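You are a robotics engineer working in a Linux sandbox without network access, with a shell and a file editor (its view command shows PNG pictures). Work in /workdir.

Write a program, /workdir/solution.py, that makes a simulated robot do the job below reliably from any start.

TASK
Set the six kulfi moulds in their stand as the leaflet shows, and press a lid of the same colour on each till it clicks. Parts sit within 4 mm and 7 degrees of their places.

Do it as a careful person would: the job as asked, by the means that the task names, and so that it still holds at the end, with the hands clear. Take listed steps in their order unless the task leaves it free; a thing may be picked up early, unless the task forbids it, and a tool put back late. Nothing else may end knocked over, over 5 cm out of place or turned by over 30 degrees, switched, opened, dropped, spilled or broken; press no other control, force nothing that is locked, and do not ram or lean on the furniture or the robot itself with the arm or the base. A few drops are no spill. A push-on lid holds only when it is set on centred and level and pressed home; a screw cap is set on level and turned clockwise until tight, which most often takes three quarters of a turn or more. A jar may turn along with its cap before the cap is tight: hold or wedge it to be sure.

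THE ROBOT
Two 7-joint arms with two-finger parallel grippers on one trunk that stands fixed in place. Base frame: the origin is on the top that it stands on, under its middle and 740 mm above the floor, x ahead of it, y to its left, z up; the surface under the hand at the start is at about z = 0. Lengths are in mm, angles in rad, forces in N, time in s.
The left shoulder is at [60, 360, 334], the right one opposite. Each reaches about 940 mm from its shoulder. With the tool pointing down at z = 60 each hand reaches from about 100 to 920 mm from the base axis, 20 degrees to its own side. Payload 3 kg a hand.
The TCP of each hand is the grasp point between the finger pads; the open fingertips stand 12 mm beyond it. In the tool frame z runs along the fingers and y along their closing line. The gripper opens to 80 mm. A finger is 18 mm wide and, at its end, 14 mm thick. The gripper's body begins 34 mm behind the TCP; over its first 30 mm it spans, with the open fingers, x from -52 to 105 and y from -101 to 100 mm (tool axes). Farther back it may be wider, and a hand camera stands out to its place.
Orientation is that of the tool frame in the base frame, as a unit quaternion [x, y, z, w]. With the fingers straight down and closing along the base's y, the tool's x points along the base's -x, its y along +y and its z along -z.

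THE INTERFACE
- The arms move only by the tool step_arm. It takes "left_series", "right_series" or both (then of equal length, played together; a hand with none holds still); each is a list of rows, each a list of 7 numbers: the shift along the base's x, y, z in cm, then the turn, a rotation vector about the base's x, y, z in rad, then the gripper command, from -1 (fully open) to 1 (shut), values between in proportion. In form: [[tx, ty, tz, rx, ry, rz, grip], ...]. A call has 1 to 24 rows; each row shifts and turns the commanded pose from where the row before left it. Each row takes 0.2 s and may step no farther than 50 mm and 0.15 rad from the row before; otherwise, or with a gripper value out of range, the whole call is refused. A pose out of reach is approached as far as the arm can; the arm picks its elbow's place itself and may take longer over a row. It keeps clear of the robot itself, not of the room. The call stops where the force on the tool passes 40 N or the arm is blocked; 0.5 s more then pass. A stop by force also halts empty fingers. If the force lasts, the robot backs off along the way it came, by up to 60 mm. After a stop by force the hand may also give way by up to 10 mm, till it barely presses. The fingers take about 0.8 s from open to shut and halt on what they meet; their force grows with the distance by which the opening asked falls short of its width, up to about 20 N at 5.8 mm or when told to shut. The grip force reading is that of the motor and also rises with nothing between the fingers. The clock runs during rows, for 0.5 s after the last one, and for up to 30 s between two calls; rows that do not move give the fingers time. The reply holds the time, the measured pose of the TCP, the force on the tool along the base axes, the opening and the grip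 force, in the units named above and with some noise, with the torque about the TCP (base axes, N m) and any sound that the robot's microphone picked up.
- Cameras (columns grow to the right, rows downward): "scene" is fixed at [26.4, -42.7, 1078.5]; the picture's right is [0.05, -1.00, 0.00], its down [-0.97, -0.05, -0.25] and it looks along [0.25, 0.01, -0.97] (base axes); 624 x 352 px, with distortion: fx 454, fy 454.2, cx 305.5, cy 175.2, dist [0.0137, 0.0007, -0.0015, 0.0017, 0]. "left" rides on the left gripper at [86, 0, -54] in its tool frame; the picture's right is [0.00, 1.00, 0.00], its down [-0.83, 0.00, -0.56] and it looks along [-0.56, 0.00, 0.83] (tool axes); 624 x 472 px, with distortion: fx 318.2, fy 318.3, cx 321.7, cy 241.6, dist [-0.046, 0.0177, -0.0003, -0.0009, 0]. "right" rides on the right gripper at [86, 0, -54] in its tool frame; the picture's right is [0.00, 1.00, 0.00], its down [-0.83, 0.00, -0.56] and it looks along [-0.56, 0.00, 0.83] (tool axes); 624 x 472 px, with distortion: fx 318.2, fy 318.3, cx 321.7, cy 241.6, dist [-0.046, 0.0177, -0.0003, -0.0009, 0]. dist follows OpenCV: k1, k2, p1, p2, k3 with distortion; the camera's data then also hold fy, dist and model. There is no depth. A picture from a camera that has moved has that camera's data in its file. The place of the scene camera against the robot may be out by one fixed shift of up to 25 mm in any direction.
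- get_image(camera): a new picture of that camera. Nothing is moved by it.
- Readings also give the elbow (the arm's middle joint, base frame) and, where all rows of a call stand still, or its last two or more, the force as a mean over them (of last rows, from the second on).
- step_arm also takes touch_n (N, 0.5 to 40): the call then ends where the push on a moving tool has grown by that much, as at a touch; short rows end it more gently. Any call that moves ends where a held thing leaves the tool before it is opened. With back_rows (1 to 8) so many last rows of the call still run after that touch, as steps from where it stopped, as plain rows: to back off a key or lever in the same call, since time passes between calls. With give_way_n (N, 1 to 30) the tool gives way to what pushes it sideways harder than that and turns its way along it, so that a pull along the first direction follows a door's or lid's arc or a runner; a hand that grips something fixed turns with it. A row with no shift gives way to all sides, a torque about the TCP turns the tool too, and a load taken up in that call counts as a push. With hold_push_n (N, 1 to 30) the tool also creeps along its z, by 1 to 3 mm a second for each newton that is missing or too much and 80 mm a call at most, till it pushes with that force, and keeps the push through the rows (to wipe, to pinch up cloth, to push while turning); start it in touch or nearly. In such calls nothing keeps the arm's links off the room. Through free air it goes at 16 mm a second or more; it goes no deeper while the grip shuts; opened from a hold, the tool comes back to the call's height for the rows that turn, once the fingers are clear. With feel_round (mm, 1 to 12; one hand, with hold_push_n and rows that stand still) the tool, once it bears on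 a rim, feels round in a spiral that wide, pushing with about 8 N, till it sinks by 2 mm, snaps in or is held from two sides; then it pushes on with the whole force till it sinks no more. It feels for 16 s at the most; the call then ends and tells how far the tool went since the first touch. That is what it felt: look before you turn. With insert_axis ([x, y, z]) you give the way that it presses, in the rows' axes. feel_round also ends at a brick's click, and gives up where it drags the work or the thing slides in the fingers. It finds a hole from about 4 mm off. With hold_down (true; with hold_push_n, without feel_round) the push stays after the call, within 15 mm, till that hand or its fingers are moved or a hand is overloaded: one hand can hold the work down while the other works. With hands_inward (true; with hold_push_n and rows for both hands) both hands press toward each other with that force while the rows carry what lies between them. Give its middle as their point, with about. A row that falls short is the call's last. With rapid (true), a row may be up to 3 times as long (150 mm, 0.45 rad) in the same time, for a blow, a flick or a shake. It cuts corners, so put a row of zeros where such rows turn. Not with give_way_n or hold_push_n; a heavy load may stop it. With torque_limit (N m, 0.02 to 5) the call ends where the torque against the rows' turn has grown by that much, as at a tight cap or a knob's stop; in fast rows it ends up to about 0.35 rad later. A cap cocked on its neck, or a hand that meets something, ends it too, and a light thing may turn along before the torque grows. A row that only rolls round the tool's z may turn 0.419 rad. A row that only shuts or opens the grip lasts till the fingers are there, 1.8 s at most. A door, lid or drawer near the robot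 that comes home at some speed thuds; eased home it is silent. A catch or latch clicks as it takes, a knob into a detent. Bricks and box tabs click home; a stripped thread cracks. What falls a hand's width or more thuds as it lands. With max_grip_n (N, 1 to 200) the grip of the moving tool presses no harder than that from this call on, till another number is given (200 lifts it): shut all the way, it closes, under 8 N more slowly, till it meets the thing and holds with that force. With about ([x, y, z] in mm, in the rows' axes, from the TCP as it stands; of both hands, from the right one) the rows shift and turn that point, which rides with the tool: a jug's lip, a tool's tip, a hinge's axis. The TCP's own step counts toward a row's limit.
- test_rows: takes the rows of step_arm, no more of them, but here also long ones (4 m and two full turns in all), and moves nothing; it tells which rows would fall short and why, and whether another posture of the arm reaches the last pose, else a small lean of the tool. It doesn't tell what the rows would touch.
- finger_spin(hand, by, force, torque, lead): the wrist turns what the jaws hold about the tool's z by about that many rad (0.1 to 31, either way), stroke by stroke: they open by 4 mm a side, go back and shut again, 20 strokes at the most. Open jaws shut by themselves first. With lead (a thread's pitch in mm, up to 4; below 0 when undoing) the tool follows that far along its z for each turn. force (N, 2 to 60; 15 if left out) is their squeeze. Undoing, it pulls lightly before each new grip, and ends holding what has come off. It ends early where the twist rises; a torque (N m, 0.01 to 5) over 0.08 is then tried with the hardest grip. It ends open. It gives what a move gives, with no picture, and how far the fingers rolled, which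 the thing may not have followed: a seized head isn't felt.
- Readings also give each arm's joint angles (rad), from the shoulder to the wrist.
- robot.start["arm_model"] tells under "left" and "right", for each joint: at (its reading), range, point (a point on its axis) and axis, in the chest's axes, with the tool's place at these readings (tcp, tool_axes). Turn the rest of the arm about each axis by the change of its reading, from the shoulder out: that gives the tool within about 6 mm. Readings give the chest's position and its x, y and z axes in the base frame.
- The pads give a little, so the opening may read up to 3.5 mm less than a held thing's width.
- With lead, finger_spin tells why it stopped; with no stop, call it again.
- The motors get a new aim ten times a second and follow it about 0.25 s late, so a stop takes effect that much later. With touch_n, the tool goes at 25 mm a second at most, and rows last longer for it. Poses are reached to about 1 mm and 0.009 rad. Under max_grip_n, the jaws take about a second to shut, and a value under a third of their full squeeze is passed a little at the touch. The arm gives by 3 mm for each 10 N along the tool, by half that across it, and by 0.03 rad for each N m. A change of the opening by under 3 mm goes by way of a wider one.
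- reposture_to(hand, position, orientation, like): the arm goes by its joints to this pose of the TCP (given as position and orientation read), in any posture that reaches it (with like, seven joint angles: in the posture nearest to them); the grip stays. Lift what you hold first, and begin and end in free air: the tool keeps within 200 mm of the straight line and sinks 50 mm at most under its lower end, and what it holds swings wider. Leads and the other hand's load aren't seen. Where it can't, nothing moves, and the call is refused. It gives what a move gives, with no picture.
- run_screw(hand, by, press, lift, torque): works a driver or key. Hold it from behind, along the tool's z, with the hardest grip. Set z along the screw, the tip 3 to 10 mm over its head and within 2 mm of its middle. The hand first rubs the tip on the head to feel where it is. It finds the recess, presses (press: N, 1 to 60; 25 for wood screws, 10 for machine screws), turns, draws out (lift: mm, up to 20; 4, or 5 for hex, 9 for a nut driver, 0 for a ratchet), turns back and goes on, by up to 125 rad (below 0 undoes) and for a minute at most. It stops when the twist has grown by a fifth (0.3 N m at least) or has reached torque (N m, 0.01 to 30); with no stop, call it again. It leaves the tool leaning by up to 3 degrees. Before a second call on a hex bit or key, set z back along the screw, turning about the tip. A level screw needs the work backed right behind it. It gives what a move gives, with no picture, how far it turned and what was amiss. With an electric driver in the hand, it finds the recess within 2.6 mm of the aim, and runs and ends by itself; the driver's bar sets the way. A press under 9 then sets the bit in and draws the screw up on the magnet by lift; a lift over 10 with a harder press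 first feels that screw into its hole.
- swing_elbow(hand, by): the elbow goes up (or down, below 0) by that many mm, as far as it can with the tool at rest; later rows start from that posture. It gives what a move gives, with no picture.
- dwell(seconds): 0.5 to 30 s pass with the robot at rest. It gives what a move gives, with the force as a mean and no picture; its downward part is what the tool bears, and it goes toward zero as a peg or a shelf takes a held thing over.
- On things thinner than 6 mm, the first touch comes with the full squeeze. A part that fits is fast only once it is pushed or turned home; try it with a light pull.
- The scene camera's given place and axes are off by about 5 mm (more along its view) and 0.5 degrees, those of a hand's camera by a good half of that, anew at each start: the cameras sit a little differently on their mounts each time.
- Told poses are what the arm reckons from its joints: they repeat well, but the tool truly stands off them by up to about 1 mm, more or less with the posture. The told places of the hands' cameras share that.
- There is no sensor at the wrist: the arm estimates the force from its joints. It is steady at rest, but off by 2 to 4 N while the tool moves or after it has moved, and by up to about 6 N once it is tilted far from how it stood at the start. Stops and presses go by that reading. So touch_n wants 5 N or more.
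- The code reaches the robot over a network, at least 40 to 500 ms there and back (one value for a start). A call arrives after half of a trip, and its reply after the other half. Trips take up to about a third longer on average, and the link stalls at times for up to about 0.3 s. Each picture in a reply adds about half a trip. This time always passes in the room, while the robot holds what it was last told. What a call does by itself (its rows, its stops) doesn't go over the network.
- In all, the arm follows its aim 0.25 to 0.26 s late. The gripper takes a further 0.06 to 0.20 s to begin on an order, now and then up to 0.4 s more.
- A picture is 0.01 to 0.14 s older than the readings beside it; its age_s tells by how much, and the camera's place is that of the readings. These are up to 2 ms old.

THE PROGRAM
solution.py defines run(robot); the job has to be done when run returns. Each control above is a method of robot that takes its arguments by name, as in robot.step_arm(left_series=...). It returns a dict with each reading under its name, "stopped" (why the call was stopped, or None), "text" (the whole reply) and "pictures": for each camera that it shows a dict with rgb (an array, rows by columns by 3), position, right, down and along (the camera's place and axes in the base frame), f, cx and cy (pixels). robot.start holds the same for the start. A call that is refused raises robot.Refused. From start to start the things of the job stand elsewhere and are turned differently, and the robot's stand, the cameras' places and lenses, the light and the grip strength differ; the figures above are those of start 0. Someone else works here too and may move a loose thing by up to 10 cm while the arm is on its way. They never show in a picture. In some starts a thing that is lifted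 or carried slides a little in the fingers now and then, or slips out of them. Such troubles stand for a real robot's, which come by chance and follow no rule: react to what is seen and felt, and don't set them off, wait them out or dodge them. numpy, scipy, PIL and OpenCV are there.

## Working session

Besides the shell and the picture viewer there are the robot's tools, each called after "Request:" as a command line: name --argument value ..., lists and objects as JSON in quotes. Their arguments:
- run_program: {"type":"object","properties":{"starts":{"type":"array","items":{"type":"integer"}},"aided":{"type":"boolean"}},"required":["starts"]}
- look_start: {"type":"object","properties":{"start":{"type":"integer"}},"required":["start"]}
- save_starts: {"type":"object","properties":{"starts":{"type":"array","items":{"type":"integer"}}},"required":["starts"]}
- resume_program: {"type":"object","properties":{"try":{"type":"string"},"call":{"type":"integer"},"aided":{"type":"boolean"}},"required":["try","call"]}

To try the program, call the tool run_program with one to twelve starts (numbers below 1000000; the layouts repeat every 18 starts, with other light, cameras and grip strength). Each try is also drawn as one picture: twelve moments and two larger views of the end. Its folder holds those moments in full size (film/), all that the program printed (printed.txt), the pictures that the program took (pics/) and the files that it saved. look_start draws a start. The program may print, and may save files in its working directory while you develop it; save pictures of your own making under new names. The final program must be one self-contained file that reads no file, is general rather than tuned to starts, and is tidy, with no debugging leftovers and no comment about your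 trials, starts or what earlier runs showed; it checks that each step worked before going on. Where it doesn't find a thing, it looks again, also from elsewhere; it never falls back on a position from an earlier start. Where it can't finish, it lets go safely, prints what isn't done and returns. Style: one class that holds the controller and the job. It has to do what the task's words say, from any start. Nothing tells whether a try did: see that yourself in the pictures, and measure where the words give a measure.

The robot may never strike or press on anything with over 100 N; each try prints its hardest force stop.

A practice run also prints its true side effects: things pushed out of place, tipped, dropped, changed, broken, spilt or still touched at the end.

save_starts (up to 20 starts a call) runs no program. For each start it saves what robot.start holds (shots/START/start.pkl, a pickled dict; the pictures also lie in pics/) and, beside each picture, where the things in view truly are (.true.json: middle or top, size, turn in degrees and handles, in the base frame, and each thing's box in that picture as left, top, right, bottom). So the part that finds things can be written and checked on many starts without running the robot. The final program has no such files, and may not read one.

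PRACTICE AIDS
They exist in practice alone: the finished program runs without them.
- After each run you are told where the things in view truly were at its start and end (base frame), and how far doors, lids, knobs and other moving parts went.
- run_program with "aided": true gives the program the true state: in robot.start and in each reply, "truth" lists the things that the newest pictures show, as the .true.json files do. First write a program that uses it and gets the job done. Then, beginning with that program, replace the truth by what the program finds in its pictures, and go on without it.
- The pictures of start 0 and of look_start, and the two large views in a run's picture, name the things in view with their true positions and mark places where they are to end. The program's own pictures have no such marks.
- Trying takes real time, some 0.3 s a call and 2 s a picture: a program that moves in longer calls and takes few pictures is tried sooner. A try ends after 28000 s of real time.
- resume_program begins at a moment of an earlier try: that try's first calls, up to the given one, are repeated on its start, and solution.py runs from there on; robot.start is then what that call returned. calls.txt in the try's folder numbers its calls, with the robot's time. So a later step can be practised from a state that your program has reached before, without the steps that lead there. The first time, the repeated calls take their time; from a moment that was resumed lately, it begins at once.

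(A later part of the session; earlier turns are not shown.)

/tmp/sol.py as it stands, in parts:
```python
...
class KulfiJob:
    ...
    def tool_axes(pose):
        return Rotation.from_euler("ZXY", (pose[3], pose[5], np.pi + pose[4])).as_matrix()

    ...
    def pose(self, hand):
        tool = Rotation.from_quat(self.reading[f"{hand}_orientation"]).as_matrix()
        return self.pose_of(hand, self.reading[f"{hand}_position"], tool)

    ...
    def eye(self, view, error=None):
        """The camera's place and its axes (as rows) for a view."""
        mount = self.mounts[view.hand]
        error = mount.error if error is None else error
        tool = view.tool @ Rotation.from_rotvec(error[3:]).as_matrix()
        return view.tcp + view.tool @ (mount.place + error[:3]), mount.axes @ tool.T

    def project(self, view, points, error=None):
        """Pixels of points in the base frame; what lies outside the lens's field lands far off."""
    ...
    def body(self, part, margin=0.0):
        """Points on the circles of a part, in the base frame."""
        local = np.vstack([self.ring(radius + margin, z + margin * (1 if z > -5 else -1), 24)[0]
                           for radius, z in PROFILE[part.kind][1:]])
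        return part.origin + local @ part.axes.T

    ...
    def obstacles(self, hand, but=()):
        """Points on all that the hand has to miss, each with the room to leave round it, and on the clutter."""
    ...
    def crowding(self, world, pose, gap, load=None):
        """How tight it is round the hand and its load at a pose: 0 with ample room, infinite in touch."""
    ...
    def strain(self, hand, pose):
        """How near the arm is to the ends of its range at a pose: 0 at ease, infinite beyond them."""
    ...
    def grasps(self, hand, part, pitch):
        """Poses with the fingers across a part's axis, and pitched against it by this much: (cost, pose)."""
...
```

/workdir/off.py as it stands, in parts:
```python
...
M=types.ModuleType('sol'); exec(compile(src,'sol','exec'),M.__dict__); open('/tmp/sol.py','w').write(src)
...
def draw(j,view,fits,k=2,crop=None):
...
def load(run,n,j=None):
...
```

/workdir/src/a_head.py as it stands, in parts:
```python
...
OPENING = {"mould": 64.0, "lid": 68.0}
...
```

Request:
run_program --starts '[0,3,14,15,17,6]' --aided true

```text
start 0: the program ran to its end; ended at 1195 s after 537 calls; force stops 0; side effects: none; picture: runs/012_start0/film.png
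truly, at the start (base frame, mm): kulfi stand middle [319.0, 2.0, 23.0], turned 47.0 degrees; yellow kulfi mould middle [318.0, 275.0, 43.0], turned 90.0 degrees; green kulfi mould middle [342.0, 342.0, 43.0], turned 140.0 degrees; pink kulfi mould middle [319.0, 196.0, 43.0], turned 90.0 degrees; pink kulfi mould middle [401.0, 275.0, 43.0], turned 90.0 degrees; green kulfi mould middle [221.0, 291.0, 39.0], turned 15.0 degrees; yellow kulfi mould middle [501.0, 396.0, 39.0], turned 105.0 degrees; yellow mould lid middle [571.0, -349.0, 8.0], turned -152.0 degrees; green mould lid middle [535.0, -271.0, 8.0], turned -93.0 degrees; pink mould lid middle [241.0, -303.0, 8.0], turned -11.0 degrees; pink mould lid middle [364.0, -434.0, 8.0], turned 90.0 degrees; green mould lid middle [365.0, -253.0, 12.0], turned -84.0 degrees; yellow mould lid middle [211.0, -183.0, 8.0], turned -158.0 degrees; kulfi leaflet middle [615.0, -3.0, 133.0], turned -102.0 degrees; small black tray middle [360.0, 275.0, 7.0], turned -90.0 degrees; stone mortar middle [700.0, -440.0, 45.0], turned -90.0 degrees
truly, at the end (base frame, mm): kulfi stand middle [319.0, 2.0, 23.0], turned 47.0 degrees; yellow kulfi mould middle [395.0, 29.0, 46.0], turned -114.0 degrees; green kulfi mould middle [293.0, 28.0, 46.0], turned 174.0 degrees; pink kulfi mould middle [294.0, -75.0, 46.0], turned -107.0 degrees; pink kulfi mould middle [341.0, 78.0, 46.0], turned -6.0 degrees; green kulfi mould middle [346.0, -23.0, 46.0], turned 82.0 degrees; yellow kulfi mould middle [243.0, -25.0, 46.0], turned -37.0 degrees; yellow mould lid middle [295.0, -15.0, 73.0], turned 31.0 degrees; green mould lid middle [535.0, -271.0, 8.0], turned -93.0 degrees; pink mould lid middle [294.0, -75.0, 82.0], turned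 77.0 degrees; pink mould lid middle [364.0, -434.0, 8.0], turned 90.0 degrees; green mould lid middle [346.0, -23.0, 82.0], turned -25.0 degrees; yellow mould lid middle [395.0, 29.0, 82.0], turned 161.0 degrees; teal t-shirt middle [370.0, -568.0, 32.0], its own corners (two of the hem, then the upper outer ends) [[365.0, -489.0, 1.0], [373.0, -561.0, 1.0], [271.0, -617.0, 1.0], [447.0, -513.0, 1.0]], the middle of its top edge [347.0, -652.0, 5.0], 20% lying open; red checked cloth middle [301.0, 570.0, 24.0], its own corners [[383.0, 573.0, 1.0], [331.0, 473.0, 1.0], [215.0, 457.0, 18.0], [347.0, 616.0, 1.0]], 21% lying open; yellow dishcloth middle [490.0, 556.0, 18.0], its own corners [[447.0, 566.0, 6.0], [489.0, 481.0, 1.0], [544.0, 589.0, 6.0], [499.0, 669.0, 2.0]], 25% lying open
At the mould of the back right hole: the left hand didn't arrive: dropped for practice.
At the mould of the back middle hole: the right hand didn't arrive: stopped in row 5 (right hand): the held thing left the tool; the commanded pose is now the measured one.
At the mould of the back middle hole: the left hand didn't arrive: dropped for practice.
At the mould of the front right hole: the left hand didn't arrive: dropped for practice.
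At the mould of the front left hole: the left hand didn't arrive: dropped for practice.
At the lid of the back right hole: the left hand didn't arrive: out of reach.
At the lid of the front right hole: the right hand didn't arrive: dropped for practice.
At the lid of the front right hole: no loose yellow lid is within reach.
At the lid of the front right hole: no loose yellow lid is to be seen.
At the lid of the front right hole: the yellow lid isn't where it was.
At the lid of the front right hole: no loose yellow lid is within reach.
At the lid of the front right hole: no loose yellow lid is within reach.
At the lid of the front right hole: no loose yellow lid is to be seen.
Not done: the lid of the front right hole, the lid of the front middle hole, the lid of the front left hole.
real 1845 {'step_arm': 1029.68, 'get_image': 297.61, 'test_rows': 189.59, 'reposture_to': 39.35} cpu 271 views 164

start 3: the program ran to its end; ended at 523 s after 267 calls; force stops 0; side effects: none; picture: runs/012_start3/film.png
truly, at the start (base frame, mm): kulfi stand middle [262.0, -57.0, 23.0], turned -1.0 degrees; yellow kulfi mould middle [214.0, 106.0, 39.0], turned -36.0 degrees; green kulfi mould middle [504.0, 336.0, 39.0], turned 63.0 degrees; pink kulfi mould middle [322.0, 131.0, 43.0], turned 90.0 degrees; pink kulfi mould middle [383.0, 249.0, 43.0], turned 14.0 degrees; green kulfi mould middle [401.0, 154.0, 43.0], turned 99.0 degrees; yellow kulfi mould middle [230.0, 238.0, 39.0], turned 27.0 degrees; yellow mould lid middle [481.0, -406.0, 8.0], turned -121.0 degrees; green mould lid middle [436.0, -126.0, 8.0], turned 86.0 degrees; pink mould lid middle [412.0, -323.0, 12.0], turned 162.0 degrees; pink mould lid middle [441.0, -35.0, 8.0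], turned 134.0 degrees; green mould lid middle [222.0, -326.0, 8.0], turned -112.0 degrees; yellow mould lid middle [379.0, -399.0, 12.0], turned -84.0 degrees; kulfi leaflet middle [641.0, -98.0, 133.0], turned -84.0 degrees; small grey tray middle [360.0, -325.0, 7.0], turned -90.0 degrees; teal t-shirt middle [369.0, -618.0, 32.0], its own corners (two of the hem, then the upper outer ends) [[365.0, -539.0, 1.0], [373.0, -611.0, 1.0], [271.0, -667.0, 1.0], [446.0, -563.0, 1.0]], the middle of its top edge [347.0, -702.0, 5.0], 20% lying open
truly, at the end (base frame, mm): kulfi stand middle [262.0, -57.0, 23.0], turned -1.0 degrees; yellow kulfi mould middle [333.0, -95.0, 46.0], turned 6.0 degrees; green kulfi mould middle [260.0, -93.0, 46.0], turned 67.0 degrees; pink kulfi mould middle [189.0, -91.0, 46.0], turned 7.0 degrees; pink kulfi mould middle [383.0, 250.0, 43.0], turned 14.0 degrees; green kulfi mould middle [382.0, 189.0, 23.0], turned -23.0 degrees; yellow kulfi mould middle [192.0, -18.0, 46.0], turned 105.0 degrees; yellow mould lid middle [481.0, -406.0, 8.0], turned -121.0 degrees; green mould lid middle [436.0, -126.0, 8.0], turned 86.0 degrees; pink mould lid middle [412.0, -323.0, 12.0], turned 162.0 degrees; pink mould lid middle [441.0, -35.0, 8.0], turned 134.0 degrees; green mould lid middle [222.0, -326.0, 8.0], turned -112.0 degrees; yellow mould lid middle [379.0, -399.0, 12.0], turned -84.0 degrees; red checked cloth middle [302.0, 520.0, 24.0], its own corners [[383.0, 523.0, 1.0], [331.0, 423.0, 1.0], [215.0, 407.0, 18.0], [347.0, 566.0, 1.0]], 21% lying open; yellow dishcloth middle [490.0, 506.0, 18.0], its own corners [[447.0, 516.0, 6.0], [490.0, 431.0, 1.0], [544.0, 539.0, 6.0], [499.0, 619.0, 2.0]], 25% lying open; small grey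 tray middle [360.0, -325.0, 7.0], turned -90.0 degrees
At the mould of the back middle hole: the left hand didn't arrive: dropped for practice.
At the mould of the front middle hole: no loose green mould is within reach.
At the mould of the front middle hole: no loose green mould is within reach.
At the mould of the front middle hole: no loose green mould is within reach.
At the mould of the front middle hole: no loose green mould is within reach.
At the mould of the front middle hole: no loose green mould is within reach.
At the mould of the front middle hole: no loose green mould is within reach.
At the mould of the front middle hole: no loose green mould is within reach.
Not done: the mould of the front middle hole, the mould of the front left hole, the lid of the back right hole, the lid of the back middle hole, the lid of the back left hole, the lid of the front right hole, the lid of the front middle hole, the lid of the front left hole.
real 846 {'step_arm': 467.05, 'get_image': 153.54, 'test_rows': 52.92, 'reposture_to': 2.97} cpu 159 views 88

start 14: the program ran to its end; ended at 691 s after 368 calls; force stops 0; side effects: none; picture: runs/012_start14/film.png
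truly, at the start (base frame, mm): kulfi stand middle [351.0, -82.0, 23.0], turned -2.0 degrees; yellow kulfi mould middle [499.0, 203.0, 39.0], turned 9.0 degrees; green kulfi mould middle [507.0, 286.0, 39.0], turned 161.0 degrees; pink kulfi mould middle [319.0, 96.0, 43.0], turned 90.0 degrees; pink kulfi mould middle [401.0, 175.0, 43.0], turned 90.0 degrees; green kulfi mould middle [401.0, 96.0, 43.0], turned 90.0 degrees; yellow kulfi mould middle [319.0, 254.0, 43.0], turned 90.0 degrees; yellow mould lid middle [402.0, -457.0, 12.0], turned 90.0 degrees; green mould lid middle [549.0, -485.0, 8.0], turned 66.0 degrees; pink mould lid middle [402.0, -375.0, 12.0], turned 90.0 degrees; pink mould lid middle [402.0, -293.0, 12.0], turned 90.0 degrees; green mould lid middle [230.0, -322.0, 8.0], turned -153.0 degrees; yellow mould lid middle [224.0, -232.0, 8.0], turned -60.0 degrees; stone mortar middle [700.0, -540.0, 45.0], turned -90.0 degrees; kulfi leaflet middle [627.0, -54.0, 133.0], turned -87.0 degrees; small grey tray middle [360.0, -375.0, 7.0], turned -90.0 degrees
truly, at the end (base frame, mm): kulfi stand middle [351.0, -82.0, 23.0], turned -2.0 degrees; yellow kulfi mould middle [421.0, -120.0, 46.0], turned -80.0 degrees; green kulfi mould middle [352.0, -47.0, 46.0], turned 126.0 degrees; pink kulfi mould middle [278.0, -116.0, 46.0], turned 24.0 degrees; pink kulfi mould middle [424.0, 133.0, 23.0], turned 14.0 degrees; green kulfi mould middle [349.0, -119.0, 46.0], turned 161.0 degrees; yellow kulfi mould middle [280.0, -45.0, 46.0], turned -92.0 degrees; yellow mould lid middle [402.0, -457.0, 12.0], turned 90.0 degrees; green mould lid middle [549.0, -485.0, 8.0], turned 66.0 degrees; pink mould lid middle [402.0, -375.0, 12.0], turned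 90.0 degrees; pink mould lid middle [402.0, -293.0, 12.0], turned 90.0 degrees; green mould lid middle [230.0, -322.0, 8.0], turned -153.0 degrees; yellow mould lid middle [224.0, -232.0, 8.0], turned -60.0 degrees; red checked cloth middle [302.0, 470.0, 24.0], its own corners [[383.0, 473.0, 1.0], [331.0, 373.0, 1.0], [215.0, 357.0, 18.0], [347.0, 516.0, 1.0]], 21% lying open; yellow dishcloth middle [490.0, 456.0, 18.0], its own corners [[447.0, 466.0, 6.0], [490.0, 381.0, 1.0], [544.0, 489.0, 6.0], [499.0, 569.0, 2.0]], 25% lying open; small grey tray middle [360.0, -375.0, 7.0], turned -90.0 degrees
At the mould of the back left hole: the left hand didn't arrive: dropped for practice.
At the mould of the back left hole: the left hand didn't arrive: stopped in row 7 (left hand): the held thing left the tool; the commanded pose is now the measured one.
At the mould of the front middle hole: the left hand didn't arrive: dropped for practice.
At the mould of the front left hole: the left hand didn't arrive: stopped in row 5 (left hand): the held thing left the tool; the commanded pose is now the measured one.
At the mould of the front left hole: the left hand didn't arrive: dropped for practice.
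At the mould of the front left hole: no loose pink mould is within reach.
At the mould of the front left hole: no loose pink mould is within reach.
At the mould of the front left hole: no loose pink mould is within reach.
At the mould of the front left hole: no loose pink mould is within reach.
At the mould of the front left hole: no loose pink mould is within reach.
Not done: the mould of the front left hole, the lid of the back right hole, the lid of the back middle hole, the lid of the back left hole, the lid of the front right hole, the lid of the front middle hole, the lid of the front left hole.
real 1134 {'step_arm': 579.96, 'get_image': 189.42, 'test_rows': 127.99, 'reposture_to': 3.27} cpu 214 views 117

start 15: the program ran to its end; ended at 577 s after 277 calls; force stops 0; side effects: none; picture: runs/012_start15/film.png
truly, at the start (base frame, mm): kulfi stand middle [373.0, -94.0, 23.0], turned -99.0 degrees; yellow kulfi mould middle [331.0, 126.0, 43.0], turned 62.0 degrees; green kulfi mould middle [215.0, 103.0, 39.0], turned 97.0 degrees; pink kulfi mould middle [181.0, -156.0, 39.0], turned 99.0 degrees; pink kulfi mould middle [501.0, 168.0, 39.0], turned 164.0 degrees; green kulfi mould middle [407.0, 98.0, 43.0], turned 92.0 degrees; yellow kulfi mould middle [409.0, 186.0, 43.0], turned -119.0 degrees; yellow mould lid middle [327.0, -341.0, 12.0], turned 155.0 degrees; green mould lid middle [416.0, -285.0, 12.0], turned -65.0 degrees; pink mould lid middle [422.0, -376.0, 12.0], turned -102.0 degrees; pink mould lid middle [305.0, -427.0, 12.0], turned 160.0 degrees; green mould lid middle [533.0, -544.0, 8.0], turned -174.0 degrees; yellow mould lid middle [589.0, -387.0, 8.0], turned -99.0 degrees; kulfi leaflet middle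 [612.0, -94.0, 133.0], turned -85.0 degrees; small grey tray middle [360.0, -375.0, 7.0], turned -90.0 degrees; stone mortar middle [700.0, -540.0, 45.0], turned -90.0 degrees
truly, at the end (base frame, mm): kulfi stand middle [373.0, -94.0, 23.0], turned -99.0 degrees; yellow kulfi mould middle [394.0, 84.0, 28.0], turned -4.0 degrees; green kulfi mould middle [215.0, 103.0, 39.0], turned 97.0 degrees; pink kulfi mould middle [398.0, -170.0, 46.0], turned 48.0 degrees; pink kulfi mould middle [501.0, 168.0, 39.0], turned 164.0 degrees; green kulfi mould middle [408.0, -98.0, 46.0], turned 69.0 degrees; yellow kulfi mould middle [420.0, -28.0, 46.0], turned 164.0 degrees; yellow mould lid middle [327.0, -341.0, 12.0], turned 155.0 degrees; green mould lid middle [416.0, -285.0, 12.0], turned -65.0 degrees; pink mould lid middle [422.0, -376.0, 12.0], turned -102.0 degrees; pink mould lid middle [305.0, -427.0, 12.0], turned 160.0 degrees; green mould lid middle [533.0, -544.0, 8.0], turned -174.0 degrees; yellow mould lid middle [589.0, -387.0, 8.0], turned -99.0 degrees; red checked cloth middle [301.0, 470.0, 24.0], its own corners [[383.0, 473.0, 1.0], [331.0, 373.0, 1.0], [215.0, 357.0, 18.0], [347.0, 516.0, 1.0]], 21% lying open; yellow dishcloth middle [490.0, 456.0, 18.0], its own corners [[447.0, 466.0, 6.0], [490.0, 381.0, 1.0], [544.0, 489.0, 6.0], [499.0, 569.0, 2.0]], 25% lying open; small grey tray middle [360.0, -375.0, 7.0], turned -90.0 degrees
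At the mould of the back middle hole: the left hand didn't arrive: dropped for practice.
At the mould of the back left hole: the left hand didn't arrive: dropped for practice.
At the mould of the front right hole: no loose yellow mould is within reach.
At the mould of the front right hole: no loose yellow mould is within reach.
At the mould of the front right hole: no loose yellow mould is within reach.
At the mould of the front right hole: no loose yellow mould is within reach.
At the mould of the front right hole: no loose yellow mould is within reach.
At the mould of the front right hole: no loose yellow mould is within reach.
At the mould of the front right hole: no loose yellow mould is within reach.
Not done: the mould of the front right hole, the mould of the front middle hole, the mould of the front left hole, the lid of the back right hole, the lid of the back middle hole, the lid of the back left hole, the lid of the front right hole, the lid of the front middle hole, the lid of the front left hole.
real 912 {'step_arm': 487.03, 'get_image': 166.81, 'test_rows': 60.81} cpu 186 views 94

start 17: the program ran to its end; ended at 832 s after 365 calls; force stops 0; side effects: none; picture: runs/012_start17/film.png
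truly, at the start (base frame, mm): kulfi stand middle [381.0, -29.0, 23.0], turned -89.0 degrees; yellow kulfi mould middle [387.0, 188.0, 43.0], turned 175.0 degrees; green kulfi mould middle [516.0, 317.0, 39.0], turned -160.0 degrees; pink kulfi mould middle [228.0, 34.0, 39.0], turned -116.0 degrees; pink kulfi mould middle [391.0, 310.0, 43.0], turned -115.0 degrees; green kulfi mould middle [495.0, 229.0, 39.0], turned 145.0 degrees; yellow kulfi mould middle [319.0, 304.0, 43.0], turned 90.0 degrees; yellow mould lid middle [214.0, -396.0, 8.0], turned -55.0 degrees; green mould lid middle [403.0, -240.0, 12.0], turned 45.0 degrees; pink mould lid middle [331.0, -421.0, 12.0], turned 75.0 degrees; pink mould lid middle [567.0, -346.0, 8.0], turned 147.0 degrees; green mould lid middle [220.0, -190.0, 8.0], turned 82.0 degrees; yellow mould lid middle [318.0, -262.0, 12.0], turned -89.0 degrees; kulfi leaflet middle [588.0, -74.0, 133.0], turned -85.0 degrees; small grey tray middle [360.0, -325.0, 7.0], turned -90.0 degrees; stone mortar middle [700.0, -490.0, 45.0], turned -90.0 degrees
truly, at the end (base frame, mm): kulfi stand middle [381.0, -29.0, 23.0], turned -89.0 degrees; yellow kulfi mould middle [415.0, 42.0, 46.0], turned -116.0 degrees; green kulfi mould middle [345.0, -30.0, 46.0], turned 101.0 degrees; pink kulfi mould middle [230.0, 0.0, 19.0], turned -98.0 degrees; pink kulfi mould middle [416.0, -100.0, 46.0], turned -167.0 degrees; green kulfi mould middle [416.0, -28.0, 46.0], turned 106.0 degrees; yellow kulfi mould middle [346.0, -101.0, 46.0], turned -8.0 degrees; yellow mould lid middle [214.0, -396.0, 8.0], turned -55.0 degrees; green mould lid middle [403.0, -240.0, 12.0], turned 45.0 degrees; pink mould lid middle [331.0, -421.0,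 12.0], turned 75.0 degrees; pink mould lid middle [567.0, -346.0, 8.0], turned 147.0 degrees; green mould lid middle [220.0, -190.0, 8.0], turned 82.0 degrees; yellow mould lid middle [318.0, -262.0, 12.0], turned -89.0 degrees; red checked cloth middle [302.0, 520.0, 24.0], its own corners [[383.0, 523.0, 1.0], [331.0, 423.0, 1.0], [215.0, 407.0, 18.0], [347.0, 566.0, 1.0]], 21% lying open; yellow dishcloth middle [490.0, 506.0, 18.0], its own corners [[447.0, 516.0, 6.0], [490.0, 431.0, 1.0], [544.0, 539.0, 6.0], [499.0, 619.0, 2.0]], 25% lying open; small grey tray middle [360.0, -325.0, 7.0], turned -90.0 degrees
At the mould of the back right hole: the left hand didn't arrive: dropped for practice.
At the mould of the back middle hole: the left hand didn't arrive: dropped for practice.
At the mould of the front middle hole: the left hand didn't arrive: dropped for practice.
At the mould of the front left hole: no loose pink mould is within reach.
At the mould of the front left hole: no loose pink mould is within reach.
At the mould of the front left hole: no loose pink mould is within reach.
At the mould of the front left hole: no loose pink mould is within reach.
At the mould of the front left hole: no loose pink mould is within reach.
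At the mould of the front left hole: no loose pink mould is within reach.
At the mould of the front left hole: no loose pink mould is within reach.
Not done: the mould of the front left hole, the lid of the back right hole, the lid of the back middle hole, the lid of the back left hole, the lid of the front right hole, the lid of the front middle hole, the lid of the front left hole.
real 1253 {'step_arm': 673.18, 'get_image': 212.96, 'test_rows': 118.24, 'reposture_to': 8.29} cpu 220 views 116

start 6: the program ran to its end; ended at 1705 s after 898 calls; force stops 0; side effects: kulfi lid is still touched; picture: runs/012_start6/film.png
truly, at the start (base frame, mm): kulfi stand middle [360.0, -100.0, 23.0], turned -90.0 degrees; yellow kulfi mould middle [388.0, 183.0, 43.0], turned 138.0 degrees; green kulfi mould middle [327.0, 259.0, 43.0], turned 38.0 degrees; pink kulfi mould middle [198.0, -89.0, 39.0], turned 22.0 degrees; pink kulfi mould middle [498.0, 231.0, 39.0], turned -33.0 degrees; green kulfi mould middle [320.0, 153.0, 43.0], turned -90.0 degrees; yellow kulfi mould middle [225.0, 274.0, 39.0], turned 151.0 degrees; yellow mould lid middle [225.0, -403.0, 8.0], turned 25.0 degrees; green mould lid middle [491.0, -369.0, 8.0], turned -70.0 degrees; pink mould lid middle [221.0, -201.0, 8.0], turned 20.0 degrees; pink mould lid middle [403.0, -384.0, 12.0], turned -87.0 degrees; green mould lid middle [376.0, -303.0, 12.0], turned -56.0 degrees; yellow mould lid middle [225.0, -316.0, 8.0], turned 41.0 degrees; kulfi leaflet middle [646.0, -159.0, 133.0], turned -92.0 degrees; small grey tray middle [371.0, -383.0, 7.0], turned -90.0 degrees; lid middle [690.0, -690.0, 126.0], turned -90.0 degrees
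truly, at the end (base frame, mm): kulfi stand middle [360.0, -100.0, 23.0], turned -90.0 degrees; yellow kulfi mould middle [396.0, -27.0, 46.0], turned 17.0 degrees; green kulfi mould middle [397.0, -101.0, 46.0], turned -146.0 degrees; pink kulfi mould middle [397.0, -172.0, 46.0], turned -19.0 degrees; pink kulfi mould middle [325.0, -27.0, 46.0], turned -170.0 degrees; green kulfi mould middle [323.0, -100.0, 46.0], turned -88.0 degrees; yellow kulfi mould middle [324.0, -172.0, 46.0], turned -3.0 degrees; yellow mould lid middle [324.0, -172.0, 82.0], turned -162.0 degrees; green mould lid middle [397.0, -101.0, 82.0], turned -125.0 degrees; pink mould lid middle [397.0, -172.0, 82.0], turned 35.0 degrees; pink mould lid middle [403.0, -384.0, 12.0], turned -87.0 degrees; green mould lid middle [405.0, 60.0, 321.0], turned -159.0 degrees; yellow mould lid middle [396.0, -27.0, 82.0], turned 75.0 degrees; small black tray middle [360.0, 175.0, 7.0], turned -90.0 degrees; small grey tray middle [371.0, -383.0, 7.0], turned -90.0 degrees; teal t-shirt middle [370.0, -668.0, 32.0], its own corners (two of the hem, then the upper outer ends) [[365.0, -589.0, 1.0], [373.0, -661.0, 1.0], [271.0, -717.0, 1.0], [447.0, -613.0, 1.0]], the middle of its top edge [347.0, -752.0, 5.0], 20% lying open
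At the mould of the back middle hole: the left hand didn't arrive: dropped for practice.
At the mould of the back left hole: the left hand didn't arrive: dropped for practice.
At the mould of the front middle hole: the green mould isn't where it was.
At the mould of the front left hole: the left hand didn't arrive: dropped for practice.
At the lid of the back right hole: the right hand didn't arrive: out of reach.
At the lid of the back middle hole: the right hand didn't arrive: dropped for practice.
At the lid of the back middle hole: the green lid isn't where it was.
At the lid of the back middle hole: the green lid isn't where it was.
At the lid of the back middle hole: the green lid isn't where it was.
At the lid of the back middle hole: the green lid isn't where it was.
At the lid of the back middle hole: the left hand didn't arrive: out of reach.
At the lid of the front right hole: the right hand didn't arrive: dropped for practice.
At the lid of the front middle hole: the right hand didn't arrive: out of reach.
At the lid of the front middle hole: the right hand didn't arrive: out of reach.
At the lid of the front middle hole: the hands can't meet.
At the lid of the front middle hole: the right hand didn't arrive: out of reach.
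At the lid of the front middle hole: the right hand didn't arrive: out of reach.
At the lid of the front middle hole: the right hand didn't arrive: out of reach.
At the lid of the front middle hole: the left hand didn't arrive: out of reach.
Not done: the lid of the front middle hole, the lid of the front left hole.
real 3160 {'step_arm': 1674.16, 'get_image': 384.53, 'test_rows': 438.24, 'reposture_to': 202.02} cpu 442 views 258
```

```bash
cd /workdir && cat > diag2.py <<'EOF'
from off import *
import sys
def why(j,hand,world,pose,gap):
    if j.strain(hand,pose)==np.inf: return 'S'
    c=j.crowding(world,pose,gap)
    if c<np.inf: return '%d'%min(9,c*2)
    tool=j.tool_axes(pose)
    for n,(low,high) in enumerate(M.HAND_BOXES):
        if pose[2]+np.minimum(tool[2]*low,tool[2]*high).sum()<4: return '_'
    for n,(low,high) in enumerate(M.HAND_BOXES):
        local=(world.points-pose[:3])@tool
        d=np.linalg.norm(np.maximum(np.maximum(low-local,local-high),0),axis=1)-4-world.room
        if d.min()<0: return 'HCBW'[n]
    return 'f'
def last(run): return int(sorted(glob.glob(f'runs/{run}/view*.pkl'))[-1][-7:-4])
if __name__=='__main__':
  ims=[]
  for run in sys.argv[1:]:
    n=last(run); j,v=load(run,n)
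    for part in j.parts:
        if part.axes[2,2]>.999: continue
        print(run,part.kind,part.colour,part.origin,part.axes[:,2],'low',j.body(part)[:,2].min())
        for hand in M.SIDE:
            w=j.obstacles(hand,but=[part])
            print(hand,' '.join('%.2f:'%p+''.join(why(j,hand,w,g,M.OPENING[part.kind]) for _,g in j.grasps(hand,part,p)) for p in sorted(M.PITCHES)))
        best=None
        for k in range(n-7,n+1):
            _,v=load(run,k,j); d=np.linalg.norm(j.eye(v)[0]-part.origin); p=j.project(v,part.origin)
            if 100<p[0]<520 and 60<p[1]<300 and (best is None or d<best[0]): best=(d,v,p)
        if best: ims.append(draw(j,best[1],[part],2,(best[2],120)))
  ims+= [ims[0]*0]*(-len(ims)%2)
  cv2.imwrite('v/a.png',np.vstack([np.hstack(ims[k:k+2]) for k in range(0,len(ims),2)]))
EOF
python diag2.py 012_start3 012_start14 012_start15 012_start17
```

```text
012_start3 mould green [397.39 225.39  26.7 ] [0.4  0.91 0.13] low 0.47611098756474846
left -0.70:_HH_ -0.45:____ -0.20: 0.00: 0.20: 0.35: 0.50:____ 0.65:____ 0.80:____ 1.00:HHHH 1.15:HHHH
right -0.70:SSSS -0.45:SSSS -0.20: 0.00: 0.20: 0.35: 0.50:SSSS 0.65:SSSS 0.80:SSSS 1.00:HHHH 1.15:HHHH
012_start14 mould pink [428.89  88.91  34.59] [ 0.11 -0.98  0.15] low 7.22612273915902
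left -0.70:HHHB -0.45:_HH_ -0.20: 0.00: 0.20: 0.35: 0.50:SSSS 0.65:SSSS 0.80:SSSS 1.00:SSSS 1.15:SSSS
right -0.70:SSSS -0.45:SSSS -0.20: 0.00: 0.20: 0.35: 0.50:____ 0.65:____ 0.80:HHH_ 1.00:HHCC 1.15:HHCC
012_start15 mould yellow [397.07 123.36  24.5 ] [ 0.08  1.   -0.03] low 1.933073612026135
left -0.70:SSSS -0.45: -0.20: 0.00: 0.20: 0.35: 0.50: 0.65:____ 0.80:____ 1.00:S___ 1.15:SHHH
right -0.70:_HH_ -0.45: -0.20: 0.00: 0.20: 0.35: 0.50: 0.65:SSSS 0.80:SSSS 1.00:SSSS 1.15:SSSS
012_start17 mould pink [192.41   3.48  22.99] [-0.99  0.13  0.12] low -2.0816583697405164
left -0.70:__WW_ -0.45:_____ -0.20: 0.00: 0.20: 0.35: 0.50:_____ 0.65:_____ 0.80:_S___ 1.00:CS_CC 1.15:CSCCC
right -0.70:__WW_ -0.45:_____ -0.20: 0.00: 0.20: 0.35: 0.50:_____ 0.65:_____ 0.80:_____ 1.00:CC_CC 1.15:CCSCC
```

View /workdir/v/a.png

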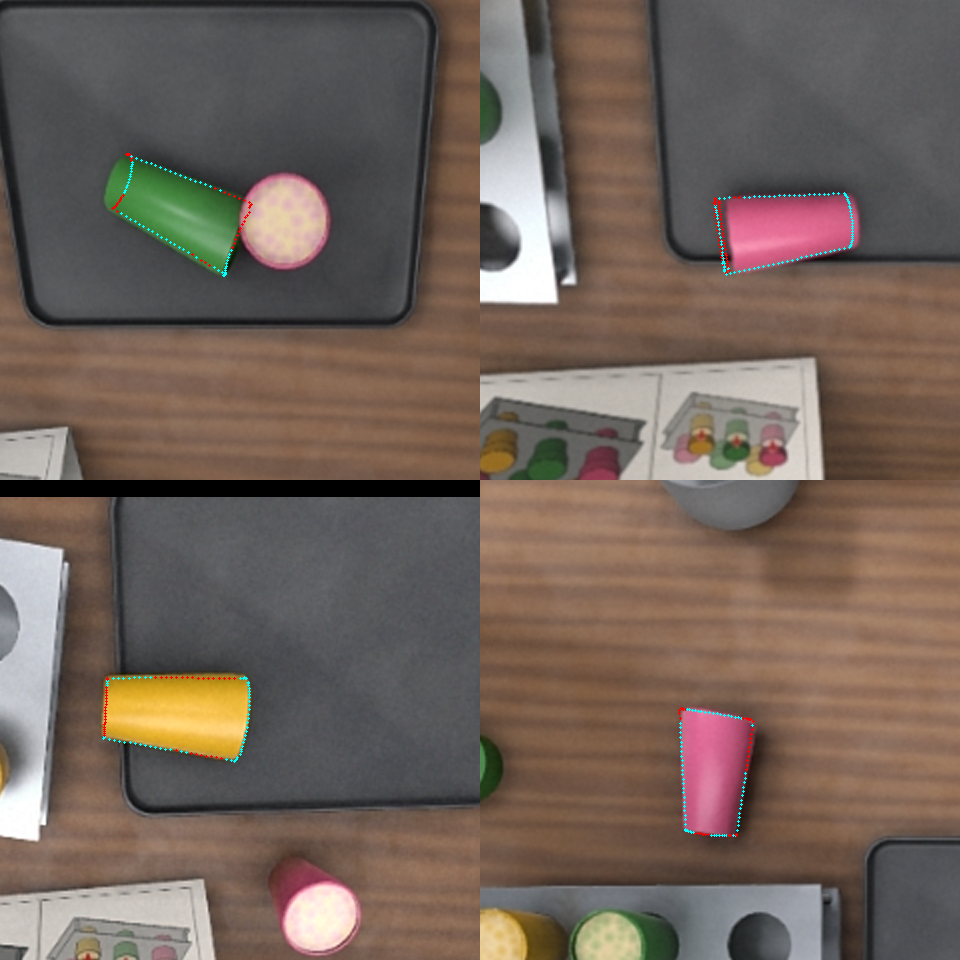

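```bash
cd /workdir && n=$(grep -n "FLIP" runs/012_start0/log.txt | head -1 | cut -d: -f1); sed -n "$n,+16p" runs/012_start0/log.txt | cut -c1-220; echo;  n=$(grep -n "FLIP" runs/012_start6/log.txt | head -1 | cut -d: -f1); sed -n "$n,+16p" runs/012_start6/log.txt | cut -c1-220; echo; grep -A3 "swing" runs/012_start6/log.txt | grep -v "look\|truth" | tail -42 | cut -c1-200 | head -24
```

```text
[ 682.3] FLIP
[ 685.4] send right 8 {} [ 390.3  -420.2   350.2     0.      0.6     0.01] F [-2.1, 1.2, -1.3] gap 49.7  
[ 687.1] send left 1 {} [390.  420.1 350.8  -0.    0.6   0. ] F [-2.0, 3.1, 1.2] gap 68.0  
[ 690.7] swing right True [400.2    0.5  320.3    4.72   2.07   0.79] [-0.942, 0.887, 1.368, 2.438, 1.272, 1.138, -0.29] [275.9, -519.0, 521.0] 
[ 690.7] look 92 right
[ 690.7]     truth yellow kulfi mould [395.0, 29.0, 46.0] [7.0, 85.0] tilt 0
[ 690.7]     truth pink mould lid [400.0, 9.0, 321.0] [286.0, 357.0] tilt 90
[ 690.7]     hold [-0.34 -0.12  0.42  0.49 -0.  ] True
[ 694.7] swing left True [400.3  144.6  320.8    1.58   1.57   0.79] [1.061, -0.471, -1.0, 2.786, 1.431, 1.183, 1.415] [69.9, 484.9, 636.1] 
[ 701.0] send left 8 {'touch_n': 9} [399.3   14.7  320.3   -4.71   1.57   0.78] F [-3.8, 3.3, 1.8] gap 68.0  
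[ 701.0] draw_back
[ 702.4] send left 1 {} [399.3   14.8  320.3   -4.71   1.57   0.79] F [-3.8, 2.9, 2.1] gap 78.0  
[ 706.3] swing right True [ 389.7 -419.   350.3    0.     0.6   -0. ] [-0.059, -0.272, -0.065, 2.285, -0.086, 1.721, -0.105] [54.0, -365.0, 660.9] 
[ 710.1] swing left True [390.3 420.1 349.8  -0.    0.6  -0. ] [-0.045, -0.269, -0.08, 2.283, -0.087, 1.723, -0.105] [54.9, 366.0, 661.1] 
[ 712.3] send left 6 {} [504.5  279.6  349.9   -0.     0.26   0.  ] F [-3.1, 3.6, 0.1] gap 78.0  
[ 712.3] look 93 left
[ 712.3]     truth pink mould lid [388.0, -420.0, 343.0] [331.0, 354.0] tilt 6

[ 486.6] FLIP
[ 490.9] send left 17 {} [388.6  419.2  349.    -0.     0.59   0.  ] F [-0.6, -0.1, -0.3] gap 49.8  
[ 491.9] send right 1 {} [ 391.  -420.6  350.1   -0.     0.6    0. ] F [-1.0, 0.7, -1.6] gap 68.0  
[ 496.5] swing left True [399.7    0.1  319.3   -4.71   1.36   0.79] [1.993, -0.958, -1.363, 2.599, 1.194, 0.403, 1.59] [236.0, 553.8, 529.9] 
[ 496.5] look 81 left
[ 496.5]     truth yellow kulfi mould [396.0, -27.0, 46.0] [7.0, 85.0] tilt 0
[ 496.5]     truth pink mould lid [399.0, -7.0, 319.0] [285.0, 353.0] tilt 90
[ 496.5]     hold [ 0.5   0.02  1.96 -0.21  0.  ] True
[ 499.7] swing right True [ 399.4  -141.7   318.9    -1.57    1.57    0.78] [0.625, -0.29, -0.576, 2.78, 1.538, 1.405, -0.18] [67.1, -409.9, 656.9] 
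[ 505.7] send right 8 {'touch_n': 9} [398.9  -12.9  319.     4.71   1.57   0.78] F [-0.5, -1.5, -0.1] gap 68.0  
[ 505.7] draw_back
[ 506.7] send right 1 {} [399.   -13.   319.     4.71   1.57   0.78] F [-0.8, -1.1, -0.1] gap 77.9  
[ 511.7] swing left True [389.9  419.6  349.8   -0.01   0.6    0.  ] [-0.054, -0.271, -0.068, 2.285, -0.089, 1.723, -0.103] [55.0, 364.9, 661.0] 
[ 515.2] swing right True [ 390.3 -420.6  349.9   -0.     0.6   -0. ] [-0.033, -0.267, -0.093, 2.281, -0.089, 1.726, -0.096] [55.0, -367.0, 661.0] 
[ 516.7] send left 4 {} [450.   400.6  351.     0.     0.25  -0.01] F [-0.9, -0.3, 0.5] gap 49.0  
[ 516.7] look 82 left
[ 516.7]     truth pink mould lid [453.0, 400.0, 344.0] [327.0, 360.0] tilt 16

[1214.3] swing right True [ 389.9 -420.4  349.5   -0.     0.6    0. ] [-0.021, -0.272, -0.105, 2.285, -0.091, 1.721, -0.098] [54.0, -367.9, 659.9] 
[1216.3] send left 6 {} [505.7  280.5  349.5   -0.     0.25  -0.  ] F [-1.9, 1.3, -0.1] gap 49.4  
--
[1308.5] swing left False [389.4  420.   349.7   -0.01   0.6    0.  ] [-0.487, -0.286, 0.332, 2.286, -0.024, 1.717, -0.195] [59.9, 330.1, 658.9] 
[1308.5] draw_back
[1309.7] send right 1 {} [ 390.3 -419.9  350.1    0.     0.6    0. ] F [-0.8, 0.2, -0.6] gap 78.3  
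[1311.5] send left 6 {} [435.1  239.9  350.5    0.     0.15  -0.  ] F [1.3, -0.3, -0.5] gap 50.5  
--
[1424.0] swing left True [400.    -0.6  320.2   -4.71   1.37   0.79] [1.958, -0.806, -1.349, 2.581, 1.34, 0.538, 1.515] [216.0, 529.0, 566.1] 
--
[1427.5] swing right True [ 399.9  -143.1   320.4    -1.57    1.57    0.79] [1.421, -1.115, -1.346, 2.84, 0.981, 0.583, 0.066] [99.1, -643.9, 490.0] 
[1433.5] send right 8 {'touch_n': 9} [399.9  -14.1  319.8    4.71   1.57   0.78] F [-0.9, 0.3, 1.2] gap 68.4  
[1433.5] draw_back
[1434.7] send right 1 {} [399.9  -14.1  319.7    4.71   1.57   0.78] F [-1.0, 0.4, 1.4] gap 78.3  
[1439.5] swing left True [389.8 419.7 349.9  -0.    0.6   0. ] [-0.051, -0.271, -0.072, 2.285, -0.089, 1.723, -0.103] [55.0, 366.2, 660.8] 
[1443.7] swing right True [ 389.7 -420.3  349.9    0.     0.6   -0. ] [-0.056, -0.271, -0.07, 2.285, -0.089, 1.723, -0.106] [55.1, -364.9, 660.9] 
[1445.1] send left 4 {} [479.6  330.2  350.1    0.     0.25  -0.  ] F [-0.8, -0.8, 1.6] gap 49.0  
--
[1559.5] swing left True [400.    -0.2  319.8   -4.72   1.38   0.79] [1.115, -0.159, -0.632, 2.574, 1.696, 1.173, 1.471] [111.0, 367.0, 656.9] 
--
[1563.0] swing right True [ 398.9  -143.2   319.4    -1.58    1.57    0.79] [1.417, -1.114, -1.346, 2.843, 0.986, 0.585, 0.059] [98.1, -644.0, 490.1] 
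[1569.0] send right 8 {'touch_n': 9} [399.1  -12.8  319.2    4.71   1.57   0.78] F [-1.2, -0.5, -1.1] gap 68.4  
[1569.0] draw_back
[1570.1] send right 1 {} [399.1  -12.9  319.1    4.71   1.57   0.78] F [-0.9, -0.6, -1.2] gap 78.3  
```

```bash
cd /workdir && grep -n "DROP lid" -A3 runs/012_start0/log.txt | cut -c1-160|head -5; grep " survey " runs/012_start0/log.txt | tail -6 | cut -c1-330; grep "truth yellow mould lid" runs/012_start0/log.txt | tail -1; n=$(grep -n "DROP lid" runs/012_start6/log.txt | head -1 | cut -d: -f1); sed -n "$n,+330p" runs/012_start6/log.txt | grep -A0 "survey\|sight\|touch_n\|look" | grep -B1 "sight\|survey" | cut -c1-200 | head -40; sed -n "$n,+30p" runs/012_start6/log.txt | grep truth | tail -1
```

```text
614:[ 894.2] DROP lid yellow
615-[ 894.2] draw_back
616-[ 895.4] send left 1 {} [390.  419.3 350.1  -0.    0.6   0. ] F [-1.7, 2.3, 0.6] gap 78.0  
617-[ 896.6] send right 1 {} [241.6   31.4  122.4    1.58   0.    -0.  ] F [0.6, 2.3, -0.8] gap 79.7  
[ 932.1] survey 69 [('lid', 'green', [534, -270, 16]), ('lid', 'pink', [364, -432, 16]), ('lid', 'yellow', [301, -9, 71], array([ 0.6 ,  0.78, -0.18]))] [array([ 360.2 , -273.92,   13.12,   -1.57]), array([359.91, 274.11,  14.18,  -1.57])] [array([-1.59,  0.26, -0.04,  1.55, -4.05, -0.1 ]), array([-1.2 ,  0.03, -5.42, -5.79, -2.
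[ 978.1] survey 52 [('lid', 'pink', [365, -432, 16]), ('lid', 'green', [534, -270, 16])] [array([ 360.56, -273.52,   13.02,   -1.57]), array([359.94, 273.88,  13.28,  -1.57])] [array([-1.59,  0.26, -0.04,  1.55, -4.05, -0.1 ]), array([-1.2 ,  0.03, -5.42, -5.79, -2.16,  0.16])]
[1024.3] survey 49 [('lid', 'green', [534, -270, 16]), ('lid', 'pink', [365, -432, 16]), ('lid', 'yellow', [455, 544, 55], array([-0.95,  0.02, -0.32]))] [array([ 360.18, -273.91,   13.17,   -1.57]), array([359.75, 274.05,  13.43,  -1.57])] [array([-1.59,  0.26, -0.04,  1.55, -4.05, -0.1 ]), array([-1.2 ,  0.03, -5.42, -5.79, -2
[1085.1] survey 56 [('lid', 'green', [535, -270, 16]), ('lid', 'pink', [365, -432, 16]), ('lid', 'yellow', [291, -21, 79], array([-0.6 , -0.76,  0.25]))] [array([ 360.54, -273.28,   13.24,   -1.57]), array([360.18, 273.29,  13.57,  -1.57])] [array([-1.59,  0.26, -0.04,  1.55, -4.05, -0.1 ]), array([-1.2 ,  0.03, -5.42, -5.79, -2
[1131.2] survey 46 [('lid', 'green', [534, -270, 16]), ('lid', 'pink', [364, -432, 16]), ('lid', 'yellow', [290, -23, 73], array([-0.6 , -0.76,  0.24]))] [array([ 359.88, -274.01,   13.34,   -1.57]), array([360.33, 274.  ,  13.73,  -1.57])] [array([-1.59,  0.26, -0.04,  1.55, -4.05, -0.1 ]), array([-1.2 ,  0.03, -5.42, -5.79, -2
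[1174.8] survey 42 [('lid', 'pink', [365, -433, 16]), ('lid', 'green', [533, -270, 16])] [array([ 360.62, -273.64,   13.06,   -1.57]), array([359.86, 274.25,  13.87,  -1.57])] [array([-1.59,  0.26, -0.04,  1.55, -4.05, -0.1 ]), array([-1.2 ,  0.03, -5.42, -5.79, -2.16,  0.16])]
[1174.8]     truth yellow mould lid [295.0, -15.0, 73.0] [43.0, 102.0] tilt 104
--
[ 633.7] survey 67 [('lid', 'green', [404, -251, 16]), ('lid', 'pink', [402, -385, 20]), ('lid', 'yellow', [225, -402, 16]), ('lid', 'green', [488, -368, 16]), ('lid', 'yellow', [226, -315, 16])] [arr
--
--
[ 664.5]     fetchsight lid green [ 403.52 -250.4    11.51   -0.03    0.08] [ 404.16 -250.17   19.73] sup 0.42 score 0.42 seen 1.00
[ 664.5]     fetchsight lid green [ 403.5  -250.41   11.49   -0.      0.  ] [ 404.18 -250.16   19.71] sup 0.45 score 0.45 seen 1.00
[ 664.5]     sight lid green [ 403.6  -249.77   18.7 ]  sup 0.39 score 0.39 seen 1.00
--
--
[ 669.4]     fetchsight lid green [ 403.6  -245.23    9.01    0.08    0.  ] [ 403.61 -245.89   17.24] sup 0.22 score 0.01 seen 1.00
[ 669.4]     fetchsight lid yellow [ 404.06 -244.72    9.53   -0.03    0.  ] [ 404.1  -245.11   17.77] sup 0.25 score 0.00 seen 1.00
[ 669.4]     sight lid yellow [ 403.55 -245.14   17.36]  sup 0.17 score 0.00 seen 1.00
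--
--
[ 699.4] survey 57 [('lid', 'green', [488, -368, 16]), ('lid', 'pink', [402, -385, 20]), ('lid', 'yellow', [225, -316, 16]), ('lid', 'yellow', [225, -402, 16]), ('lid', 'green', [404, -250, 16])] [arr
--
--
[ 728.8]     fetchsight lid green [ 404.16 -251.53   13.12   -0.03   -0.  ] [ 404.15 -251.26   21.36] sup 0.41 score 0.41 seen 1.00
[ 728.8]     fetchsight lid green [ 404.03 -251.66   13.12   -0.01    0.01] [ 404.09 -251.36   21.37] sup 0.43 score 0.43 seen 1.00
[ 728.8]     sight lid green [ 404.06 -249.94   18.97]  sup 0.40 score 0.40 seen 1.00
--
--
[ 733.6]     fetchsight lid yellow [ 406.29 -248.03    9.12   -0.09   -0.05] [ 405.86 -247.27   17.33] sup 0.21 score 0.00 seen 1.00
[ 733.6]     fetchsight lid yellow [ 406.28 -248.18    9.22   -0.     -0.  ] [ 405.83 -247.41   17.42] sup 0.21 score 0.00 seen 1.00
[ 733.6]     sight lid green [ 402.29 -245.01   17.16]  sup 0.19 score 0.01 seen 1.00
--
--
[ 759.1] survey 56 [('lid', 'pink', [401, -385, 20]), ('lid', 'green', [403, -252, 16]), ('lid', 'yellow', [225, -403, 16]), ('lid', 'green', [488, -368, 16]), ('lid', 'yellow', [225, -316, 16])] [arr
--
--
[ 789.1]     fetchsight lid green [ 403.66 -251.72   13.66   -0.04   -0.  ] [ 403.63 -251.36   21.9 ] sup 0.43 score 0.43 seen 1.00
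[ 789.1]     fetchsight lid green [ 403.54 -251.83   13.83   -0.     -0.  ] [ 403.5  -251.46   22.07] sup 0.46 score 0.46 seen 1.00
[ 789.1]     sight lid green [ 403.34 -249.21   18.1 ]  sup 0.43 score 0.43 seen 1.00
--
--
[ 793.9]     fetchsight lid yellow [ 404.34 -246.25    9.92    0.04   -0.01] [ 404.27 -246.62   18.16] sup 0.25 score 0.00 seen 1.00
[ 793.9]     fetchsight lid yellow [ 403.89 -246.04   10.63   -0.03    0.  ] [ 403.84 -246.15   18.88] sup 0.25 score 0.00 seen 1.00
[ 793.9]     sight lid green [ 404.3  -245.88   18.43]  sup 0.21 score 0.00 seen 1.00
--
--
[ 629.7]     truth green mould lid [405.0, -249.0, 18.0] [-3.0, 39.0] tilt 154
```

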